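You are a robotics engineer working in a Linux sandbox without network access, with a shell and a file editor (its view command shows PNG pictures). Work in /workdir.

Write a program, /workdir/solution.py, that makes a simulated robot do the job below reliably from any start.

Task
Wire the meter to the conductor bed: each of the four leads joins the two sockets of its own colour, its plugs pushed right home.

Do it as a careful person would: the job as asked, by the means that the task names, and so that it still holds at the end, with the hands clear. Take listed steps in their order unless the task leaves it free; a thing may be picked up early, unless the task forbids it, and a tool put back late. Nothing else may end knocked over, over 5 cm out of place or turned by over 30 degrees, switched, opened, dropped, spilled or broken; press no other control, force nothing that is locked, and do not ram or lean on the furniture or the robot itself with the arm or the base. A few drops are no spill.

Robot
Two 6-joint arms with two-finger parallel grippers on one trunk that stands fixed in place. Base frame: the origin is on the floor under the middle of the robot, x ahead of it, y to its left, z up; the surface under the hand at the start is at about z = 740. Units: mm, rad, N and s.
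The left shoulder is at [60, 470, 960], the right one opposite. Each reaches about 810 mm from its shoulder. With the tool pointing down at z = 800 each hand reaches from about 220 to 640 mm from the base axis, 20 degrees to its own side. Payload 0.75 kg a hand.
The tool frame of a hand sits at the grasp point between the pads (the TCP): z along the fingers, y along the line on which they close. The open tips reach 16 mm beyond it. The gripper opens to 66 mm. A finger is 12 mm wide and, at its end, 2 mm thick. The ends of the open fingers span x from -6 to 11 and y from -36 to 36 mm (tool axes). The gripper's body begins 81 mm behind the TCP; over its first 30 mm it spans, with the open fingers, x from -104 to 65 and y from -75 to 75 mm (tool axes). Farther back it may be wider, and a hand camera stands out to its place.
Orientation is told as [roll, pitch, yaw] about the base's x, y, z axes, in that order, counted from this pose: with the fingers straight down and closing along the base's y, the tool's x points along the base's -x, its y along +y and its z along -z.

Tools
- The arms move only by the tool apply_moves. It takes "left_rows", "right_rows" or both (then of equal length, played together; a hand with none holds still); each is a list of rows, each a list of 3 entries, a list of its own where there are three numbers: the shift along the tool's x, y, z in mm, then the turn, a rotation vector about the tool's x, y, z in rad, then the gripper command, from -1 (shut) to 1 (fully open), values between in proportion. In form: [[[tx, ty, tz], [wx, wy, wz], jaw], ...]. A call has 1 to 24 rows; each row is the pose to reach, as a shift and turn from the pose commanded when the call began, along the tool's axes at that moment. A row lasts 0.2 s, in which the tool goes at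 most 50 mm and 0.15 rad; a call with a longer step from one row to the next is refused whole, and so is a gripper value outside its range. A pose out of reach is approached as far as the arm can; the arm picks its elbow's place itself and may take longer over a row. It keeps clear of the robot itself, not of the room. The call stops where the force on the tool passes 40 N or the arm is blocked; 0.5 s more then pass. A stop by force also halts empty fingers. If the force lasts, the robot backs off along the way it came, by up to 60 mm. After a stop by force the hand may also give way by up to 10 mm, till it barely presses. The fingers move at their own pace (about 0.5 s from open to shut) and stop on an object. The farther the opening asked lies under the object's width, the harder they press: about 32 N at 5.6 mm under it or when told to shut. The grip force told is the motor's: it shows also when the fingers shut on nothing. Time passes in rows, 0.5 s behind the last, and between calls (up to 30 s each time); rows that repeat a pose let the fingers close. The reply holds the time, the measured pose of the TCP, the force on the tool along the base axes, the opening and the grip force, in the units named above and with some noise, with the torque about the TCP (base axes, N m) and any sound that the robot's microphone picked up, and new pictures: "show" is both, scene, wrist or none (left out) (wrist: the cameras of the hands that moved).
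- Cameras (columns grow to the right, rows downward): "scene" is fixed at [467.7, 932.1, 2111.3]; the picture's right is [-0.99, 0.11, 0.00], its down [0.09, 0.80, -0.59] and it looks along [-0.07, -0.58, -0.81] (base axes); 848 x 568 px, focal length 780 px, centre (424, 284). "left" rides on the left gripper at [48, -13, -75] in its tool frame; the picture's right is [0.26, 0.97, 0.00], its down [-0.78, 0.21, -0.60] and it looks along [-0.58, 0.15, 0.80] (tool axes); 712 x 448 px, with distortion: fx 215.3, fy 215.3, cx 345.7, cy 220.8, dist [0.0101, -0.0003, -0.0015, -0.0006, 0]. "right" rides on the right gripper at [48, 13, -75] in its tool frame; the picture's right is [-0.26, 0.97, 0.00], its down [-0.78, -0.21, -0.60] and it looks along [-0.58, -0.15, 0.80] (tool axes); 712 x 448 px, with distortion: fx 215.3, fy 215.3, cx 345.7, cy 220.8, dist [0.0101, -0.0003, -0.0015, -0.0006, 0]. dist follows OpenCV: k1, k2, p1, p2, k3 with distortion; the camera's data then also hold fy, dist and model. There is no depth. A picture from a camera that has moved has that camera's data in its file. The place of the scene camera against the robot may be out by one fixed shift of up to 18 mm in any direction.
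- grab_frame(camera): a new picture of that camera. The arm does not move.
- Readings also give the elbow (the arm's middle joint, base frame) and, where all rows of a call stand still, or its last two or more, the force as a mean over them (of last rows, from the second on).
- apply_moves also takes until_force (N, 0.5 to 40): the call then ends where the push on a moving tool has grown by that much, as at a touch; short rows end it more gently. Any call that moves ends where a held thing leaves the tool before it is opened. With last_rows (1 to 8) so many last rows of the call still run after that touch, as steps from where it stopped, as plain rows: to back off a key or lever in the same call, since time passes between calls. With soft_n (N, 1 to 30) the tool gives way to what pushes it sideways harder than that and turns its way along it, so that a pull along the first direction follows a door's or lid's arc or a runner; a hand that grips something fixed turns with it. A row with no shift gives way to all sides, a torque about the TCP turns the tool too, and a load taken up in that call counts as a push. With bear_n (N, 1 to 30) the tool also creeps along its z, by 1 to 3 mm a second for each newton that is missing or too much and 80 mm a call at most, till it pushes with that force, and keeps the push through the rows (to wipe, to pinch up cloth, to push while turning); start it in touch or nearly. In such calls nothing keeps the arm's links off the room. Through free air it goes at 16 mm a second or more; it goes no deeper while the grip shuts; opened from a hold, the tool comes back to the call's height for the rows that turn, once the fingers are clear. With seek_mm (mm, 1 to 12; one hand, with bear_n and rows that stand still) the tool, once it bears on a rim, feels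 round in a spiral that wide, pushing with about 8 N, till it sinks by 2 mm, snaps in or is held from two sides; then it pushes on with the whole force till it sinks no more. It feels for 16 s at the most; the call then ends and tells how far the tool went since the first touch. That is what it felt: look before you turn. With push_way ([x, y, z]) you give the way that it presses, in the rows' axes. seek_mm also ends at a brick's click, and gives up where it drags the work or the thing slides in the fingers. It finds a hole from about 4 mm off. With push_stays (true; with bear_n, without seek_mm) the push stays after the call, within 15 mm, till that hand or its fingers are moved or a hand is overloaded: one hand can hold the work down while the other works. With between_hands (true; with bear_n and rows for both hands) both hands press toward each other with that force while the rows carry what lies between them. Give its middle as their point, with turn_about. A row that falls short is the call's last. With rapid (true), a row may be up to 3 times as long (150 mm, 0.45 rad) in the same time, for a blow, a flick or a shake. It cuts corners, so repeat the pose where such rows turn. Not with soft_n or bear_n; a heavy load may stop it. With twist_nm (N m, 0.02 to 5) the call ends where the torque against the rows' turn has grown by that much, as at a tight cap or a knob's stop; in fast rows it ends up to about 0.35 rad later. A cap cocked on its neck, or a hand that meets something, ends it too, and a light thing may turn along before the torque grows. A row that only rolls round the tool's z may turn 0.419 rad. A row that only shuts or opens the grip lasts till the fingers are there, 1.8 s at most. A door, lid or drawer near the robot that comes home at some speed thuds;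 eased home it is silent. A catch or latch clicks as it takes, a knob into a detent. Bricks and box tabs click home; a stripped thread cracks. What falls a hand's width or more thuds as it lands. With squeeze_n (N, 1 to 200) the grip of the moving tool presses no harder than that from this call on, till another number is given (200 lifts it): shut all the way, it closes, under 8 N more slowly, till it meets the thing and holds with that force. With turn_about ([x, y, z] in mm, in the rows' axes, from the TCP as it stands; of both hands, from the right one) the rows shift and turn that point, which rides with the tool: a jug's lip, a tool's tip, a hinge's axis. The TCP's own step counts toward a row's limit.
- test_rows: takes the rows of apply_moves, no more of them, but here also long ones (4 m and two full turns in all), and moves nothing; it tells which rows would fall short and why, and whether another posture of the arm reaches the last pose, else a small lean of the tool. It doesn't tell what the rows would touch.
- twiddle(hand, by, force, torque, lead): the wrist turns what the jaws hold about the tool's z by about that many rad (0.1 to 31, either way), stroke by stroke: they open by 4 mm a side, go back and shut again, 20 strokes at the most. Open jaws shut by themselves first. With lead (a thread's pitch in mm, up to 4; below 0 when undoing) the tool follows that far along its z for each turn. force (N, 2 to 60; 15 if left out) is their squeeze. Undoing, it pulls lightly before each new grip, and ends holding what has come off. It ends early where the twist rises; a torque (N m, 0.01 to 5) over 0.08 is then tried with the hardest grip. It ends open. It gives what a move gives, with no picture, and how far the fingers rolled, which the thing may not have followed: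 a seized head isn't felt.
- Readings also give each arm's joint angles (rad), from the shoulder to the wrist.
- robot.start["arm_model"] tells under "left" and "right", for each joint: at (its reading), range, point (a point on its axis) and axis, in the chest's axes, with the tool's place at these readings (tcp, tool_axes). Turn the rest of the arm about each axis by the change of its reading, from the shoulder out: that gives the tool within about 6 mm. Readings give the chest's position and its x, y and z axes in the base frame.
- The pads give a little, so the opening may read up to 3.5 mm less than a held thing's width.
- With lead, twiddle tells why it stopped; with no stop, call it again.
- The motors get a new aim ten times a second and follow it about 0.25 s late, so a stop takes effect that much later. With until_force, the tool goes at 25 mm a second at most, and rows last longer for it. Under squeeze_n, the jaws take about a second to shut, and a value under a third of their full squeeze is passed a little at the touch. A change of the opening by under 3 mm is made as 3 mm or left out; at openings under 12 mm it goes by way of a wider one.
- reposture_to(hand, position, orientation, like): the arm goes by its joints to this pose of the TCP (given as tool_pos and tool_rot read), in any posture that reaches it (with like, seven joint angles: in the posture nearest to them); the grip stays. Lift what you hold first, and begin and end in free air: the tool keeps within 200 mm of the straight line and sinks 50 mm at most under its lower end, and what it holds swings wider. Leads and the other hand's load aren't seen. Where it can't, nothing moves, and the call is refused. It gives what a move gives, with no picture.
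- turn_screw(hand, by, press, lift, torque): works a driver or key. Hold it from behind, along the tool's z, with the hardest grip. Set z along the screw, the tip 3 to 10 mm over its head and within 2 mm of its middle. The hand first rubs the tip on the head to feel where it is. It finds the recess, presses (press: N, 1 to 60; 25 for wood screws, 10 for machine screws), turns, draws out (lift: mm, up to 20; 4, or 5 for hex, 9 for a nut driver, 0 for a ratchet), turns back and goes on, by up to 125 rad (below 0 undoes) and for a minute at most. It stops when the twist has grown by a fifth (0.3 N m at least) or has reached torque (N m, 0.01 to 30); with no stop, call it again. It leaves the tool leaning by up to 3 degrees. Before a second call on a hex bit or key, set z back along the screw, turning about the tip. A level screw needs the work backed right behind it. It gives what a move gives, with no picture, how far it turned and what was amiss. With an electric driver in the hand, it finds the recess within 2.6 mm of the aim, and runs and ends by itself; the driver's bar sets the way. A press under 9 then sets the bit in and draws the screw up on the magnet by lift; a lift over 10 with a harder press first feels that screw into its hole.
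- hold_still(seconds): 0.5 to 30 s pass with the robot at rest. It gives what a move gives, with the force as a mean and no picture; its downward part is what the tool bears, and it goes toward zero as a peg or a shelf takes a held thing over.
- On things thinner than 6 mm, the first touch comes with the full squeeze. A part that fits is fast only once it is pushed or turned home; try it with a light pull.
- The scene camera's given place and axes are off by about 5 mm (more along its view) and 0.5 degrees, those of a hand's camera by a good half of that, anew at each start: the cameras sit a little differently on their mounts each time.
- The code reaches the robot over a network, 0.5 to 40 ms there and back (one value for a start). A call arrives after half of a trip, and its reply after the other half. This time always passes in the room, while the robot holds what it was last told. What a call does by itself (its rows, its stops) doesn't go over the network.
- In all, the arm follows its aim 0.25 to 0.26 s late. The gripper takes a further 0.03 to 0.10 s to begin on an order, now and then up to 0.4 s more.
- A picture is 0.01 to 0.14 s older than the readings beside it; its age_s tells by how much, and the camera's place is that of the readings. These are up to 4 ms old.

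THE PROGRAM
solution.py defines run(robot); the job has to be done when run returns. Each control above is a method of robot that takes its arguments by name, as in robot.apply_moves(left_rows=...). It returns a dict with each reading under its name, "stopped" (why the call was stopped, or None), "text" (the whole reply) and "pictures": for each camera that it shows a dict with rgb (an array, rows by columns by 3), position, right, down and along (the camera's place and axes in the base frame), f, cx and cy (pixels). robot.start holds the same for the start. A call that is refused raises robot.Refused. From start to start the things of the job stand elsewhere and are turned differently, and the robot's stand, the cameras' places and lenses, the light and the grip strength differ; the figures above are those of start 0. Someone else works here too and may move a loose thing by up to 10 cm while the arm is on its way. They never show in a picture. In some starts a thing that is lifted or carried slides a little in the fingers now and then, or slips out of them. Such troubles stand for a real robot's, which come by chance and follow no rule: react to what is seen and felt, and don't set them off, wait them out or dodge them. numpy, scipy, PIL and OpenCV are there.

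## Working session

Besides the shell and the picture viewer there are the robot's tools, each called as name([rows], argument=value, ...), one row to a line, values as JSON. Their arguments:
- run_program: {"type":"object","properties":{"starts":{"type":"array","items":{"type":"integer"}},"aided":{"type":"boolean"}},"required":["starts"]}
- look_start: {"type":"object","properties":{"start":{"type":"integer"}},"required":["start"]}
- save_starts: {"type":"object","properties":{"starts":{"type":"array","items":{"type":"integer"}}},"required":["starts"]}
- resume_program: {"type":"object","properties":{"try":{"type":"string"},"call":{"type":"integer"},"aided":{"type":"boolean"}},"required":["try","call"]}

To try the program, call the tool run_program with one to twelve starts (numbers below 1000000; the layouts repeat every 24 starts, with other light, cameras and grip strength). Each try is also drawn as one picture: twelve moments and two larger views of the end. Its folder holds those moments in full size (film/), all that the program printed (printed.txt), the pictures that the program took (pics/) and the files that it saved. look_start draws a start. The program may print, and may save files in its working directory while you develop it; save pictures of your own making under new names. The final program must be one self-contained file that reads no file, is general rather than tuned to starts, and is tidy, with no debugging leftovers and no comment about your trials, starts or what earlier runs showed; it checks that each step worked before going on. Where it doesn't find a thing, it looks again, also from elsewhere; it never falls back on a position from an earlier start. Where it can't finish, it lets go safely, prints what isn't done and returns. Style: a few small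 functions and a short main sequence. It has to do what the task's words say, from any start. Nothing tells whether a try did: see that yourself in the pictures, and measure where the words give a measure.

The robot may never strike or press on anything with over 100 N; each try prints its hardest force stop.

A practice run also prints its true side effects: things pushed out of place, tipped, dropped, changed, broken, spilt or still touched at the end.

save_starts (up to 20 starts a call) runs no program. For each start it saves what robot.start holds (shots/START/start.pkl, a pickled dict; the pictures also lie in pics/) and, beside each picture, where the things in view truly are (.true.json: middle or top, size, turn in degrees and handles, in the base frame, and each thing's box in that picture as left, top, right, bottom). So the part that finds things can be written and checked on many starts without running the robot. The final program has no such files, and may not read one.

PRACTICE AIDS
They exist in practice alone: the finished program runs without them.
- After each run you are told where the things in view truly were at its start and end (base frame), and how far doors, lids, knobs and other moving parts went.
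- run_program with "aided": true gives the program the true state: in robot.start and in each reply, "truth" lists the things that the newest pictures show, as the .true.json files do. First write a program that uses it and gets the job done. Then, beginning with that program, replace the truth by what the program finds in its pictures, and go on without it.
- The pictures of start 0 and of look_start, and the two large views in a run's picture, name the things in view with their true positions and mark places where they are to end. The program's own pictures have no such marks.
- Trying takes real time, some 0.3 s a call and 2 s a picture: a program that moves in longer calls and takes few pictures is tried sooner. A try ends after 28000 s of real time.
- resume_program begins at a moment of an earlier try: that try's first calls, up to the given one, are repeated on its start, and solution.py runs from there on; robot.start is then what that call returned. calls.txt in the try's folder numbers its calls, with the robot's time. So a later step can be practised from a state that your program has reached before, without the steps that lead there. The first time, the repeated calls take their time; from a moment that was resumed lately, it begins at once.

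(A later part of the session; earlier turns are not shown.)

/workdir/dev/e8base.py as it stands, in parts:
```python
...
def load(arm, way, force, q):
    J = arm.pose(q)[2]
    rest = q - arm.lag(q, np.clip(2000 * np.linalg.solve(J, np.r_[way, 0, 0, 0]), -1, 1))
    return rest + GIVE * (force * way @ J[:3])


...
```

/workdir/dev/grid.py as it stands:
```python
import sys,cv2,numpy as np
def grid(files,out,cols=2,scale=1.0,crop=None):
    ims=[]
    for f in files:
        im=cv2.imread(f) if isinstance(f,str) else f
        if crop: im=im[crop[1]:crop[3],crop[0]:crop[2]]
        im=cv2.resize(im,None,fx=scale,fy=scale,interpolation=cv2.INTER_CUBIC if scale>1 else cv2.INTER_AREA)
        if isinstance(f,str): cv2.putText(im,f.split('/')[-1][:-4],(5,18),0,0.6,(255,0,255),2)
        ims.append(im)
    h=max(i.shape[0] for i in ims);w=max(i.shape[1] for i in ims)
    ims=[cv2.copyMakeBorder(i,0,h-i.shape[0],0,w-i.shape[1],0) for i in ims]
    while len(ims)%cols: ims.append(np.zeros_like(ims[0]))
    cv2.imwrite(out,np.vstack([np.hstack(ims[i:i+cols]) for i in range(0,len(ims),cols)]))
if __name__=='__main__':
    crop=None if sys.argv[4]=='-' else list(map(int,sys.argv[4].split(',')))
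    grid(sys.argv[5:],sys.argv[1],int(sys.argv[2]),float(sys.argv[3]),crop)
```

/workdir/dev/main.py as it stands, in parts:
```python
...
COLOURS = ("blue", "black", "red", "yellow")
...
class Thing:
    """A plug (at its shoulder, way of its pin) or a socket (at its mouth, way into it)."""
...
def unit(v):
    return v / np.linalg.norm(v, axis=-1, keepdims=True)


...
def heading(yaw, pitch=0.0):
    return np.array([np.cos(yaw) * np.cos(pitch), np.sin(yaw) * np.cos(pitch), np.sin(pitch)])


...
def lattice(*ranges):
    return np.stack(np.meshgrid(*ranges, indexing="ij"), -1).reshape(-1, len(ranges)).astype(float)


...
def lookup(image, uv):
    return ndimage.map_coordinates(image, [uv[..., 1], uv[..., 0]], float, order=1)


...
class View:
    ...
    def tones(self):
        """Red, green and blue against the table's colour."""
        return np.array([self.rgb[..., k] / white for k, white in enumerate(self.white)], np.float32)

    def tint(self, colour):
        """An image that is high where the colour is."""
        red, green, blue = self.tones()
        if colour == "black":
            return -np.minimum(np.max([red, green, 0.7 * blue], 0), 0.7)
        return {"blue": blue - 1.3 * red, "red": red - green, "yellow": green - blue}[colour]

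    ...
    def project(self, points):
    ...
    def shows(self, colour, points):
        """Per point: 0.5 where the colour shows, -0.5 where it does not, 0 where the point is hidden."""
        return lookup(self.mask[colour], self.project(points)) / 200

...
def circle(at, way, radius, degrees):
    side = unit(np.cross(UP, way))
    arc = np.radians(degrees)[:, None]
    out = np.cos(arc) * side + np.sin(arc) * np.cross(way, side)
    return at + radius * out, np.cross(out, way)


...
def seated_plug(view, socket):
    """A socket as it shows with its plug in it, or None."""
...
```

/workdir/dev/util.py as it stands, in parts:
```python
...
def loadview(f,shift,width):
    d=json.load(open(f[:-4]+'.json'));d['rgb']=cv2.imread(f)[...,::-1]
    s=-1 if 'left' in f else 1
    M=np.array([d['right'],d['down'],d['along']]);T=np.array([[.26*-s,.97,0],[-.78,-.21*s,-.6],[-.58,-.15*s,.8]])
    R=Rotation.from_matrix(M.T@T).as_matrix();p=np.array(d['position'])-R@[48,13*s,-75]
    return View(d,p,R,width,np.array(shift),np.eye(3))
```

```bash
cd /workdir && cat > dev/t42.py <<'EOF'
exec(open('dev/main.py').read()); exec(open('dev/util.py').read())
D=pickle.load(open('dev/seats.pkl','rb'));out=[]
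for run,t,side,colour,f,o,s,x,true in D:
    if not(x[5]>2.5 or true>0): continue
    v=loadview(f,o,66);way=heading(*x[3:5]);mouth=x[:3]+x[5]*way
    S={c:np.array([v.shows(c,circle(mouth-2*way,way,r,np.arange(0,360,10))[0]) for r in (7,9,11,13)]) for c in COLOURS if c!=colour}
    u=v.project(mouth).round().astype(int)
    out.append((run,t,colour,S,v.rgb[max(0,u[1]-40):u[1]+40,max(0,u[0]-40):u[0]+40].copy(),x,true))
pickle.dump(out,open('dev/joints.pkl','wb'));print(len(out))
EOF
time python3 dev/t42.py
cat > dev/t43.py <<'EOF'
import pickle,numpy as np,cv2,sys
sys.path.insert(0,'dev')
from grid import grid
D=pickle.load(open('dev/joints.pkl','rb'))
def metric(d):
    return max((float((S[1:3]>0.1).mean()),c) for c,S in d[3].items())
m=[(*metric(d),d) for d in D];m.sort(key=lambda a:-a[0])
ims=[]
for a,c,d in m[:48]:
    im=cv2.resize(cv2.rotate(d[4][...,::-1].copy(),cv2.ROTATE_180),(200,200),interpolation=cv2.INTER_CUBIC)
    cv2.putText(im,f"{d[0][:3]}_{d[0][9:]} {d[1]:.0f}",(3,16),0,.55,(255,0,255),2);cv2.putText(im,f"{c[:3]} {a:.2f} g{d[5][5]:.1f} T{d[6]:.0f}",(3,192),0,.55,(255,0,255),2);ims.append(im)
grid(ims,'view/a.png',8,.95)
print([(d[0][:3]+d[0][9:],int(d[1]),round(a,2),int(d[6])) for a,c,d in m[48:] if d[6]>1 and d[6]<5])
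EOF
python3 dev/t43.py
```

```text
455
[('04273', 817, 0.11, 3), ('04281', 794, 0.11, 3), ('04281', 796, 0.11, 3), ('04273', 1122, 0.1, 3), ('04279', 495, 0.1, 3), ('04683', 748, 0.1, 3), ('04683', 805, 0.1, 3), ('04683', 784, 0.08, 3), ('04683', 827, 0.08, 3), ('04280', 770, 0.06, 4), ('04280', 771, 0.03, 4), ('02859', 464, 0.01, 2), ('02853', 1223, 0.0, 4), ('02857', 114, 0.0, 2), ('02857', 115, 0.0, 2), ('02859', 465, 0.0, 2), ('02872', 150, 0.0, 3), ('02872', 152, 0.0, 3), ('03650', 209, 0.0, 4), ('03650', 210, 0.0, 4), ('03657', 616, 0.0, 2), ('03657', 626, 0.0, 2), ('03662', 262, 0.0, 3), ('03662', 264, 0.0, 3), ('03973', 931, 0.0, 4), ('03979', 831, 0.0, 4), ('03979', 915, 0.0, 2), ('03981', 952, 0.0, 2), ('03981', 1011, 0.0, 3), ('03981', 1251, 0.0, 2), ('03991', 972, 0.0, 4), ('04682', 660, 0.0, 3), ('04682', 662, 0.0, 3)]
real	0m18.978s
user	0m14.528s
sys	0m2.863s
```

View /workdir/view/a.png

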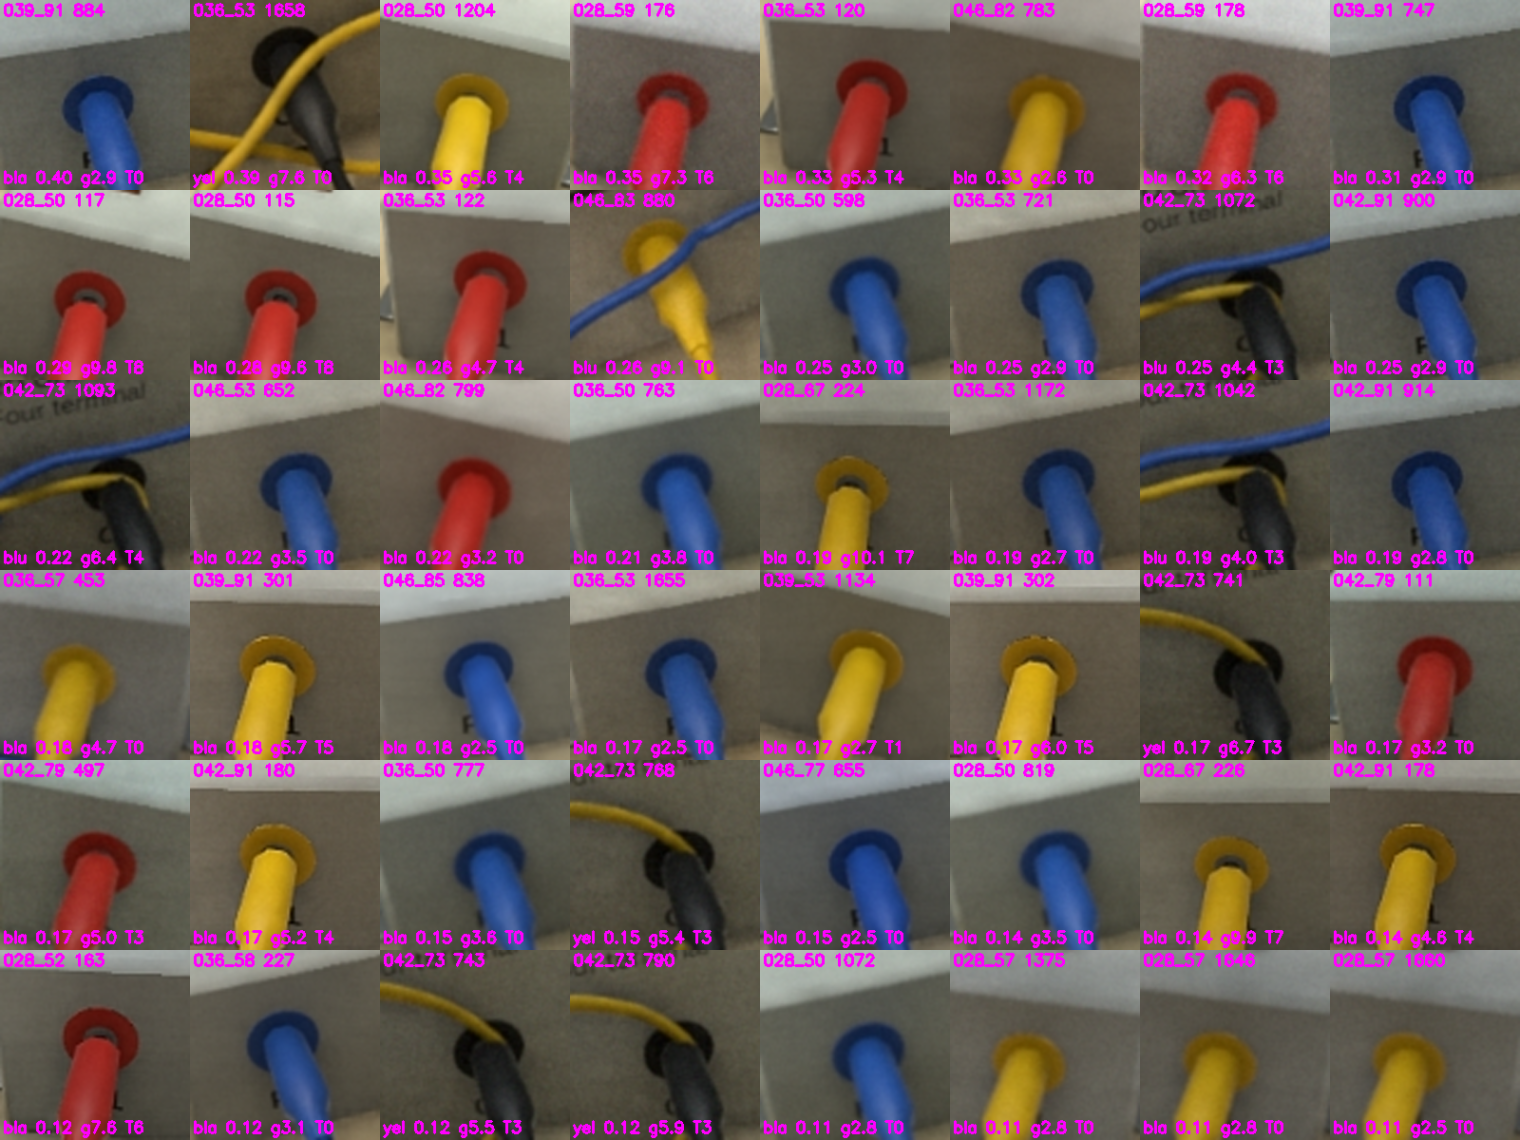

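```bash
cd /workdir && cat > dev/t44.py <<'EOF'
exec(open('dev/main.py').read()); exec(open('dev/util.py').read())
D=pickle.load(open('dev/seats.pkl','rb'));out=[]
for run,t,side,colour,f,o,s,x,true in D:
    v=loadview(f,o,66);way=heading(*x[3:5]);mouth=x[:3]+x[5]*way
    sd=unit(np.cross(way,v.eye-mouth));up=np.cross(sd,way);up*=np.sign(up[2])
    P=mouth+lattice(np.arange(-4,12.1,.5),np.arange(-10,10.1,1))@np.array([up,sd])
    uv=v.project(P)
    S=np.array([lookup(T,uv).reshape(33,21) for T in v.tones()],np.float16)
    u=v.project(mouth).round().astype(int)
    out.append((run,t,colour,S,v.rgb[max(0,u[1]-30):u[1]+30,max(0,u[0]-30):u[0]+30].copy(),x,true))
pickle.dump(out,open('dev/joints.pkl','wb'));print(len(out))
EOF
time python3 dev/t44.py
cat > dev/t45.py <<'EOF'
import pickle,numpy as np,cv2,sys
sys.path.insert(0,'dev')
from grid import grid
D=pickle.load(open('dev/joints.pkl','rb'))
def metric(d):
    S=d[3].astype(float)
    ref=np.median(S[:,24:29,8:13].reshape(3,-1),1)   # ring's top
    cut=S[:,6:24,9:12].mean(2)
    r,g,b=cut
    if d[2]=='black': return (cut.max(0)).max()-max(ref.max(),np.median(cut.max(0)))
    f=lambda r,g,b:{"blue": b - 1.3 * r, "red": r - g, "yellow": g - b}[d[2]]
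    return 1-f(*cut).min()/f(*ref)
M=np.array([metric(d) for d in D]);T=np.array([d[6] for d in D]);C=np.array([d[2] for d in D]);G=np.array([d[5][5] for d in D])
for blk in (0,1):
  for t in range(0,7):
    k=(T==t)&((C=='black')==blk)
    if k.any(): print(blk,t,k.sum(),np.percentile(M[k],[0,5,25,50,75,95,99,100]).round(2))
ims=[]
sel=[i for i in np.argsort(-M) if C[i]=='black' and T[i]==0][:8]+[i for i in np.argsort(M) if C[i]=='black' and T[i]>0][:16]+[i for i in np.argsort(-M) if C[i]!='black' and T[i]==0][:8]+[i for i in np.argsort(M) if C[i]!='black' and T[i]>1][:8]
for i in sel:
    d=D[i]
    im=cv2.resize(cv2.rotate(d[4][...,::-1].copy(),cv2.ROTATE_180),(200,200),interpolation=cv2.INTER_CUBIC)
    cv2.putText(im,f"{d[0][:3]}_{d[0][9:]} {d[1]:.0f}",(3,16),0,.55,(255,0,255),2);cv2.putText(im,f"{M[i]:.2f} g{d[5][5]:.1f} T{d[6]:.0f}",(3,192),0,.55,(255,0,255),2);ims.append(im)
grid(ims,'view/a.png',8,.95)
EOF
python3 dev/t45.py
```

```text
1629
0 0 1106 [       nan -6.660e+00 -1.410e+00 -2.700e-01 -1.000e-02  4.560e+00
  3.029e+01        nan]
0 1 8 [-2.54 -2.47 -2.11 -0.78 -0.12 -0.04 -0.03 -0.03]
0 2 8 [-7.500e-01 -5.400e-01 -9.000e-02 -1.000e-02  1.500e+00  1.084e+01
  1.477e+01  1.575e+01]
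0 3 5 [-3.69 -3.51 -2.79 -0.54  0.1   0.55  0.64  0.66]
0 4 11 [-1.54 -0.76  0.07  0.3   0.45  3.85  5.12  5.44]
0 5 20 [-7.81 -2.54 -0.02  0.17  0.85  2.6   3.05  3.17]
0 6 26 [-6.81 -5.09 -0.92  0.19  0.71  0.89  1.    1.03]
1 0 395 [-0.43 -0.35 -0.2  -0.03  0.02  0.07  0.09  0.1 ]
1 1 1 [0.11 0.11 0.11 0.11 0.11 0.11 0.11 0.11]
1 2 1 [-0.27 -0.27 -0.27 -0.27 -0.27 -0.27 -0.27 -0.27]
1 3 18 [-0.34 -0.26 -0.23 -0.08  0.04  0.14  0.34  0.39]
1 4 3 [-0.17 -0.16 -0.16 -0.15 -0.14 -0.14 -0.14 -0.14]
1 5 7 [-0.17 -0.17 -0.13 -0.07  0.01  0.09  0.1   0.1 ]
1 6 12 [-0.17 -0.17 -0.12 -0.09  0.08  0.14  0.15  0.15]
real	1m13.440s
user	0m51.562s
sys	0m17.502s
/workdir/dev/t45.py:12: RuntimeWarning: divide by zero encountered in scalar divide
  return 1-f(*cut).min()/f(*ref)
numpy/lib/_function_base_impl.py:4671: RuntimeWarning: invalid value encountered in subtract
  diff_b_a = subtract(b, a)
```

View /workdir/view/a.png

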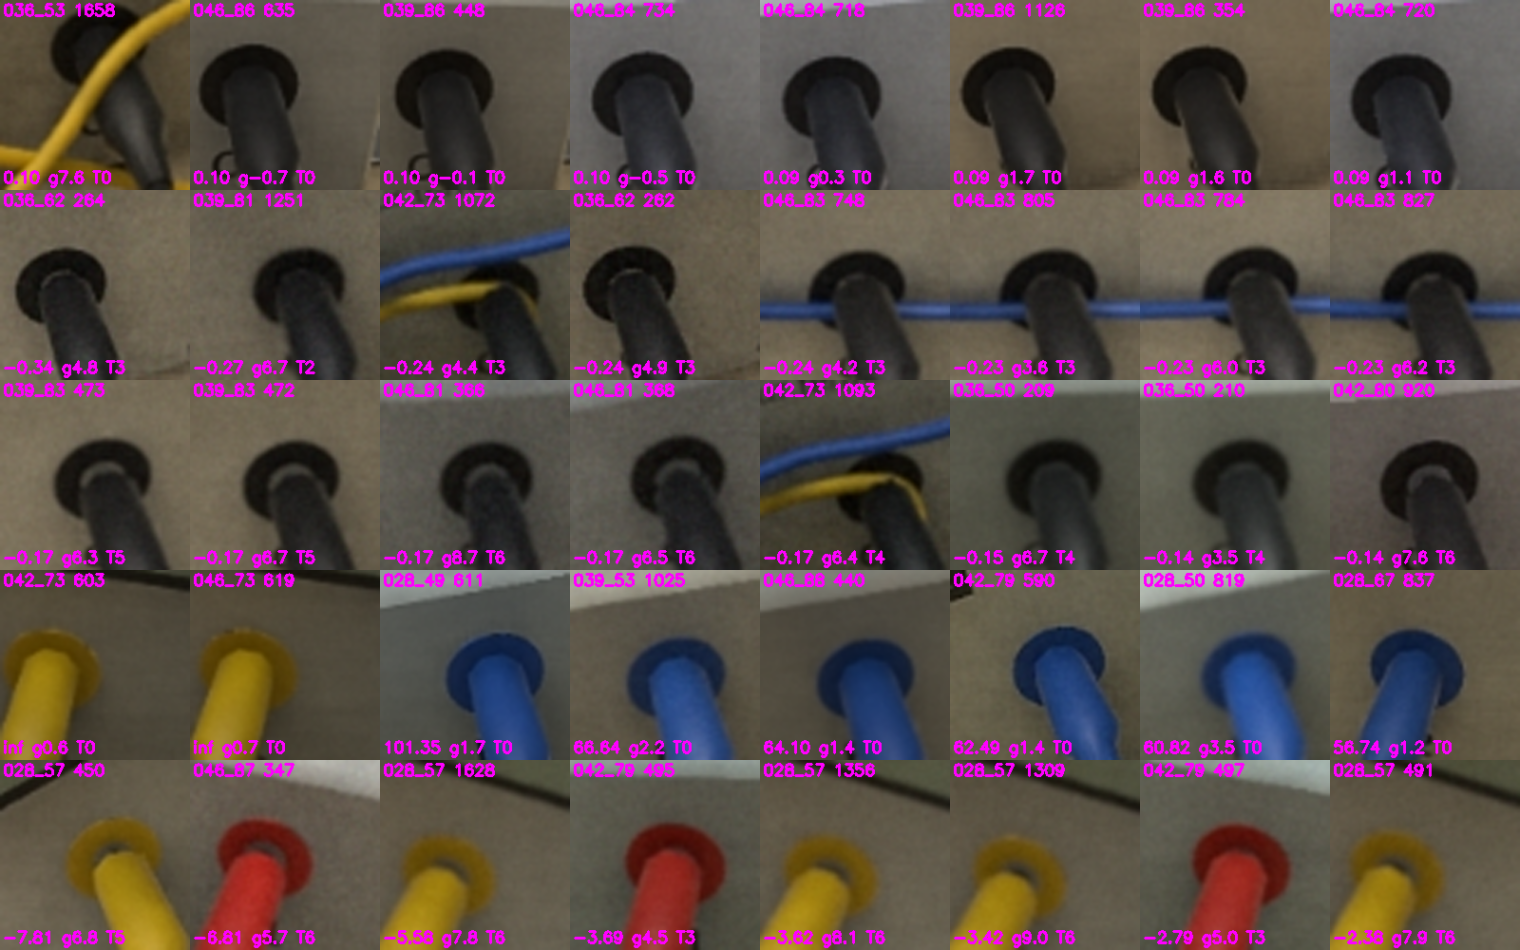

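```bash
cd /workdir && cat dev/scn.py; grep -E "JOB|HEMMED|SETBACK|lifted" runs/046_start83/log.txt | cut -c1-150; python3 dev/scn.py 046_start83 0 760
```

```text
import sys,glob,cv2
sys.path.insert(0,'dev')
from grid import grid
fs=sorted(glob.glob(f'runs/{sys.argv[1]}/pics/*scene.png'),key=lambda f:int(f.split('/')[-1].split('_')[0]))
fs=[f for f in fs if '/000_' not in f]
a,b=(int(sys.argv[2]),int(sys.argv[3])) if len(sys.argv)>3 else (0,99)
ims=[cv2.imread(f)[60:500,230:620] for f in fs[a:b]]
grid(ims,'view/a.png',int(sys.argv[4]) if len(sys.argv)>4 else 4,1.0)
print(len(fs))
55 JOB left red [270.64  69.72 746.2 ] -> [520.77  17.27 785.88]
117 JOB left red [319.13  42.14 746.2 ] -> [520.03 272.3  784.5 ]
173 JOB right black [ 453.37 -136.21  746.2 ] -> [ 520.87 -121.98  785.05]
190 SETBACK the move was stopped
205 JOB left blue [518.43 101.38 746.2 ] -> None
228 SETBACK the move was stopped
239 JOB right yellow [397.58 -40.74 746.2 ] -> [521.08 -31.83 786.49]
294 JOB left yellow [432.96  37.04 746.2 ] -> [522.47 173.04 785.14]
349 JOB left blue [556.12 120.9  746.2 ] -> None
357 HEMMED
392 JOB right blue [459.7   7.5 746.2] -> [522.6  -71.43 784.54]
443 JOB left blue [472.15  76.23 746.2 ] -> None
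475 JOB right blue [317.25 -64.03 746.2 ] -> [ 522.09 -276.32  784.15]
529 JOB right black [ 450.6  -235.13  746.2 ] -> [ 520.85 -375.45  784.43]
599 JOB right black [ 466.96 -191.99  746.2 ] -> [ 520.87 -121.98  785.05]
616 HEMMED
640   lifted [ 375.9 -377.7  940.5] 11.5 [7.3, 4.1, -2.2] [[394, -380, 932], [456, -220, 746]]
649   lifted [ 362.1 -219.7 1435.5] 11.5 [-1.7, -8.5, -10.8] [[382, -224, 1442], [343, -283, 886]]
654   lifted [ 362.8  -51.6 1270.8] 11.5 [-2.3, -11.5, -7.0] [[383, -56, 1277], [380, -118, 758]]
661   lifted [ 268.  -376.7 1040.4] 11.5 [2.2, 4.6, 3.8] [[286, -379, 1034], [337, -123, 746]]
703 JOB right black [ 333.2  -144.27  746.2 ] -> [ 520.87 -121.98  785.05]
750 JOB check all [0, 0] -> None
17
```

View /workdir/view/a.png

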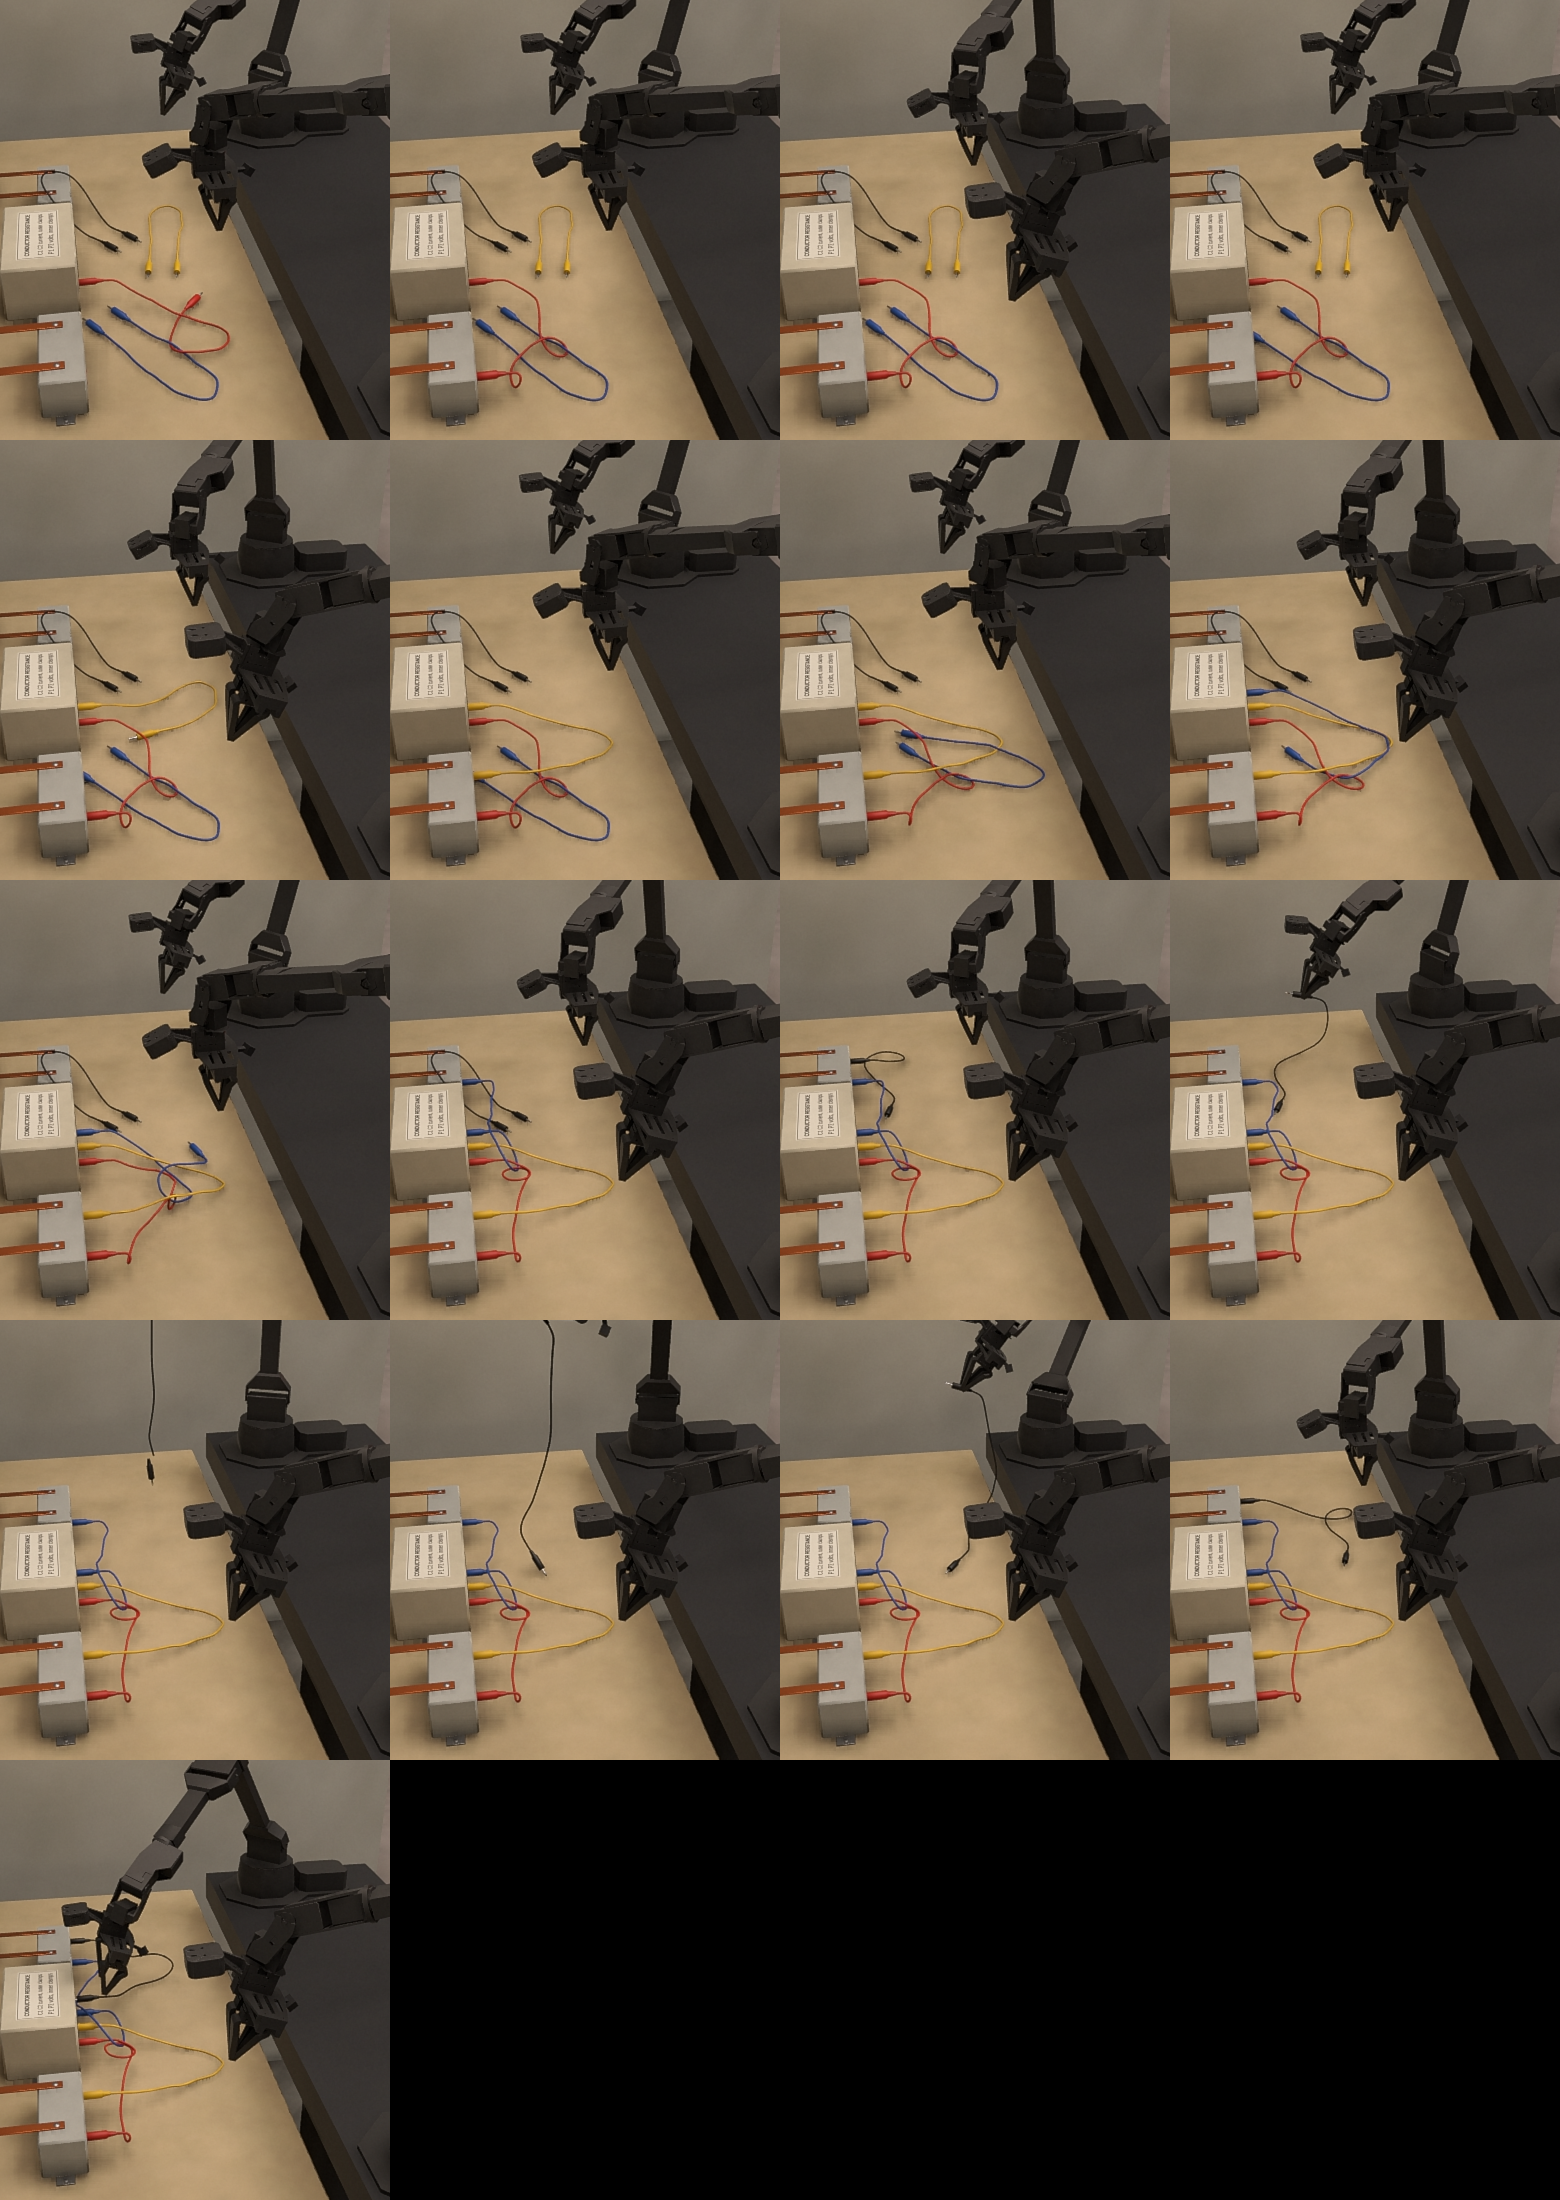

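```bash
cd /workdir && cat > dev/t44.py <<'EOF'
exec(open('dev/main.py').read()); exec(open('dev/util.py').read())
D=pickle.load(open('dev/seats.pkl','rb'));out=[]
for run,t,side,colour,f,o,s,x,true in D:
    v=loadview(f,o,66);way=heading(*x[3:5]);mouth=x[:3]+x[5]*way
    P=np.array([circle(mouth,way,r,np.arange(0,360,10))[0] for r in (6,7,8,9,10)])
    uv=v.project(P)
    S={c:v.shows(c,P) for c in COLOURS}; S['tones']=np.array([lookup(T,uv) for T in v.tones()]); S['tint']=lookup(v.tint(colour),uv)
    u=v.project(mouth).round().astype(int)
    out.append((run,t,colour,S,v.rgb[max(0,u[1]-30):u[1]+30,max(0,u[0]-30):u[0]+30].copy(),x,true))
pickle.dump(out,open('dev/joints.pkl','wb'));print(len(out))
EOF
time python3 dev/t44.py
cat > dev/t45.py <<'EOF'
import pickle,numpy as np,cv2,sys
sys.path.insert(0,'dev')
from grid import grid
D=pickle.load(open('dev/joints.pkl','rb'))
def metric(d):
    return eval(sys.argv[1],dict(S=d[3],own=d[3][d[2]],c=d[2],np=np))
M=np.array([metric(d) for d in D]);T=np.array([d[6] for d in D]);C=np.array([d[2] for d in D]);G=np.array([d[5][5] for d in D])
P=np.array([d[0][:3]+d[0][9:] in ('04273','04683') for d in D])&(T>1)&(C=='black')
print('pinched',np.sort(M[P]).round(2))
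for c in np.unique(C):
    k=(T==0)&(C==c);print(c,np.percentile(M[k],[50,75,90,95,99,100]).round(2))
ims=[]
for i in [i for i in np.argsort(-M) if not P[i]][:32]:
    d=D[i]
    im=cv2.resize(cv2.rotate(d[4][...,::-1].copy(),cv2.ROTATE_180),(200,200),interpolation=cv2.INTER_CUBIC)
    cv2.putText(im,f"{d[0][:3]}_{d[0][9:]} {d[1]:.0f}",(3,16),0,.55,(255,0,255),2);cv2.putText(im,f"{M[i]:.2f} g{d[5][5]:.1f} T{d[6]:.0f}",(3,192),0,.55,(255,0,255),2);ims.append(im)
grid(ims,'view/a.png',8,.8)
EOF
python3 dev/t45.py "(own[2]<0).mean()"; python3 dev/t45.py "(own[1:4]<0).mean()"; python3 dev/t45.py "(own[2]<-0.3).mean()"; python3 dev/t45.py "max((S[k][2:4]>0).mean() for k in ('red','blue','yellow') if k!=c)"
```

```text
1629
pinched [0.11 0.11 0.11 0.11 0.25 0.31 0.44 0.47 0.56 0.61 0.61 0.64 0.64 0.64]
black [0.17 0.39 0.47 0.47 0.64 0.75]
blue [0.31 0.44 0.5  0.56 0.67 0.69]
red [0.19 0.39 0.56 0.58 0.61 0.67]
yellow [0.22 0.42 0.56 0.58 0.61 0.64]
pinched [0.15 0.16 0.17 0.19 0.26 0.31 0.4  0.44 0.56 0.57 0.58 0.58 0.59 0.6 ]
black [0.17 0.38 0.46 0.47 0.64 0.68]
blue [0.28 0.44 0.5  0.57 0.67 0.69]
red [0.19 0.37 0.56 0.59 0.62 0.68]
yellow [0.19 0.41 0.56 0.58 0.61 0.63]
pinched [0.08 0.08 0.11 0.11 0.19 0.28 0.36 0.42 0.47 0.58 0.58 0.61 0.61 0.61]
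black [0.06 0.36 0.44 0.47 0.61 0.64]
blue [0.25 0.42 0.47 0.56 0.64 0.67]
red [0.11 0.33 0.53 0.56 0.61 0.67]
yellow [0.11 0.36 0.53 0.56 0.58 0.61]
pinched [0.11 0.11 0.12 0.12 0.17 0.17 0.22 0.24 0.24 0.25 0.26 0.26 0.28 0.29]
black [0.  0.  0.  0.  0.  0.5]
blue [0. 0. 0. 0. 0. 0.]
red [0. 0. 0. 0. 0. 0.]
yellow [0.   0.   0.   0.   0.   0.33]
real	1m5.939s
user	0m48.344s
sys	0m17.281s
```

View /workdir/view/a.png

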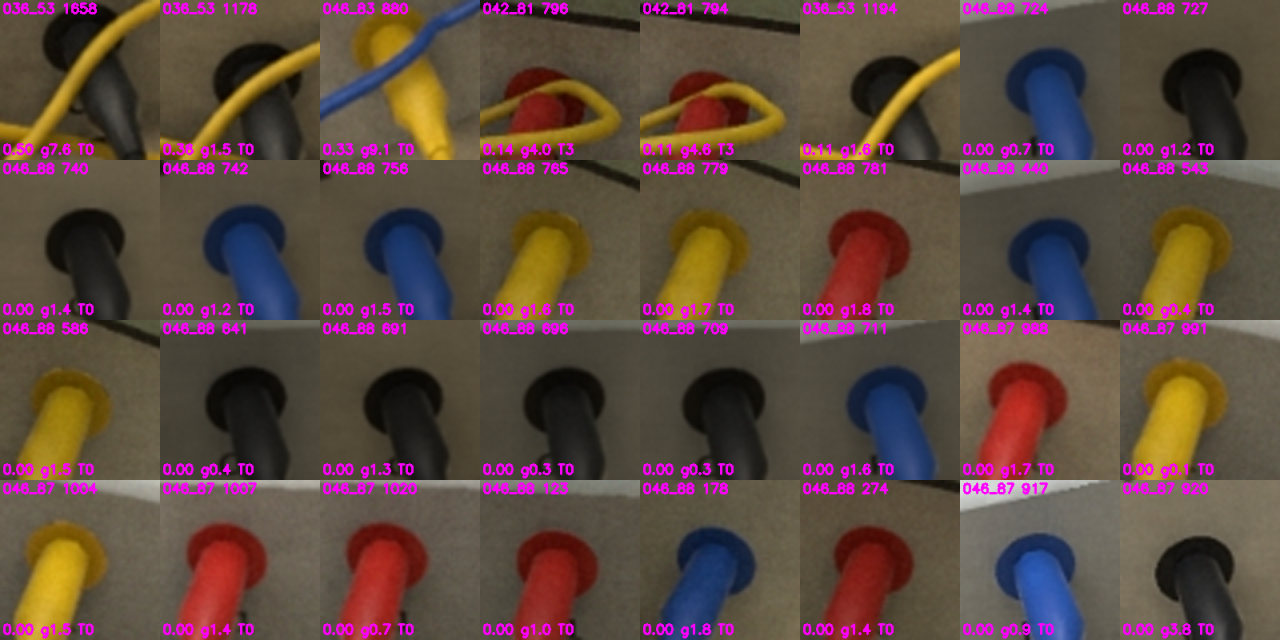

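```bash
cd /workdir && cat > dev/t44.py <<'EOF'
exec(open('dev/main.py').read()); exec(open('dev/util.py').read())
from multiprocessing import Pool
D=pickle.load(open('dev/seats.pkl','rb'))
def one(d):
    run,t,side,colour,f,o,s,x,true=d
    v=loadview(f,o,66);way=heading(*x[3:5]);mouth=x[:3]+x[5]*way
    th=seated_plug(v,Thing(colour,mouth,heading(0)))
    if th is None: return None
    y=v.seated;way=heading(*y[3:5]);mouth=th.at
    P=np.array([circle(mouth,way,r,np.arange(0,360,10))[0] for r in (6,7,8,9,10)])
    uv=v.project(P)
    S={c:v.shows(c,P) for c in COLOURS}; S['tones']=np.array([lookup(T,uv) for T in v.tones()]); S['tint']=lookup(v.tint(colour),uv)
    u=v.project(mouth).round().astype(int)
    return (run,t,colour,S,v.rgb[max(0,u[1]-30):u[1]+30,max(0,u[0]-30):u[0]+30].copy(),x,true)
cv2.setNumThreads(1)
out=[o for o in Pool(2).map(one,D) if o]
pickle.dump(out,open('dev/joints.pkl','wb'));print(len(out))
EOF
time OMP_NUM_THREADS=1 python3 dev/t44.py
python3 dev/t45.py "max((S[k][2:4]>0).mean() for k in ('red','blue','yellow') if k!=c)"; python3 dev/t45.py "(own[2]<0).mean()"; python3 dev/t45.py "(own[1:4]<0).mean()"; python3 dev/t45.py "(S['tint'][2:4]<(0.3*np.median(S['tint'][2]) if c!='black' else np.median(S['tint'][2])-0.2)).mean()"; python3 dev/t45.py "(own[2]<-0.3).mean()"; 
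```

```text
1595
pinched [0.11 0.11 0.12 0.12 0.12 0.12 0.12 0.12 0.14 0.14 0.17 0.17 0.18 0.19]
black [0.   0.   0.   0.   0.03 0.39]
blue [0. 0. 0. 0. 0. 0.]
red [0. 0. 0. 0. 0. 0.]
yellow [0. 0. 0. 0. 0. 0.]
pinched [0.11 0.11 0.14 0.14 0.14 0.14 0.14 0.14 0.14 0.14 0.17 0.17 0.19 0.25]
black [0.   0.   0.   0.   0.03 0.39]
blue [0. 0. 0. 0. 0. 0.]
red [0. 0. 0. 0. 0. 0.]
yellow [0.   0.   0.   0.   0.   0.19]
pinched [0.09 0.1  0.12 0.12 0.13 0.14 0.14 0.14 0.15 0.15 0.18 0.19 0.19 0.25]
black [0.   0.   0.   0.   0.02 0.37]
blue [0.   0.   0.   0.   0.   0.01]
red [0. 0. 0. 0. 0. 0.]
yellow [0.   0.   0.   0.   0.   0.16]
pinched [0.07 0.08 0.08 0.08 0.08 0.08 0.1  0.1  0.1  0.11 0.14 0.18 0.18 0.19]
black [0.   0.   0.   0.   0.04 0.33]
blue [0. 0. 0. 0. 0. 0.]
red [0. 0. 0. 0. 0. 0.]
yellow [0.   0.   0.   0.   0.   0.18]
pinched [0.08 0.08 0.08 0.08 0.11 0.11 0.14 0.14 0.14 0.14 0.14 0.17 0.17 0.19]
black [0.   0.   0.   0.   0.   0.33]
blue [0. 0. 0. 0. 0. 0.]
red [0. 0. 0. 0. 0. 0.]
yellow [0.   0.   0.   0.   0.   0.14]
real	6m42.766s
user	12m29.429s
sys	0m33.502s
```

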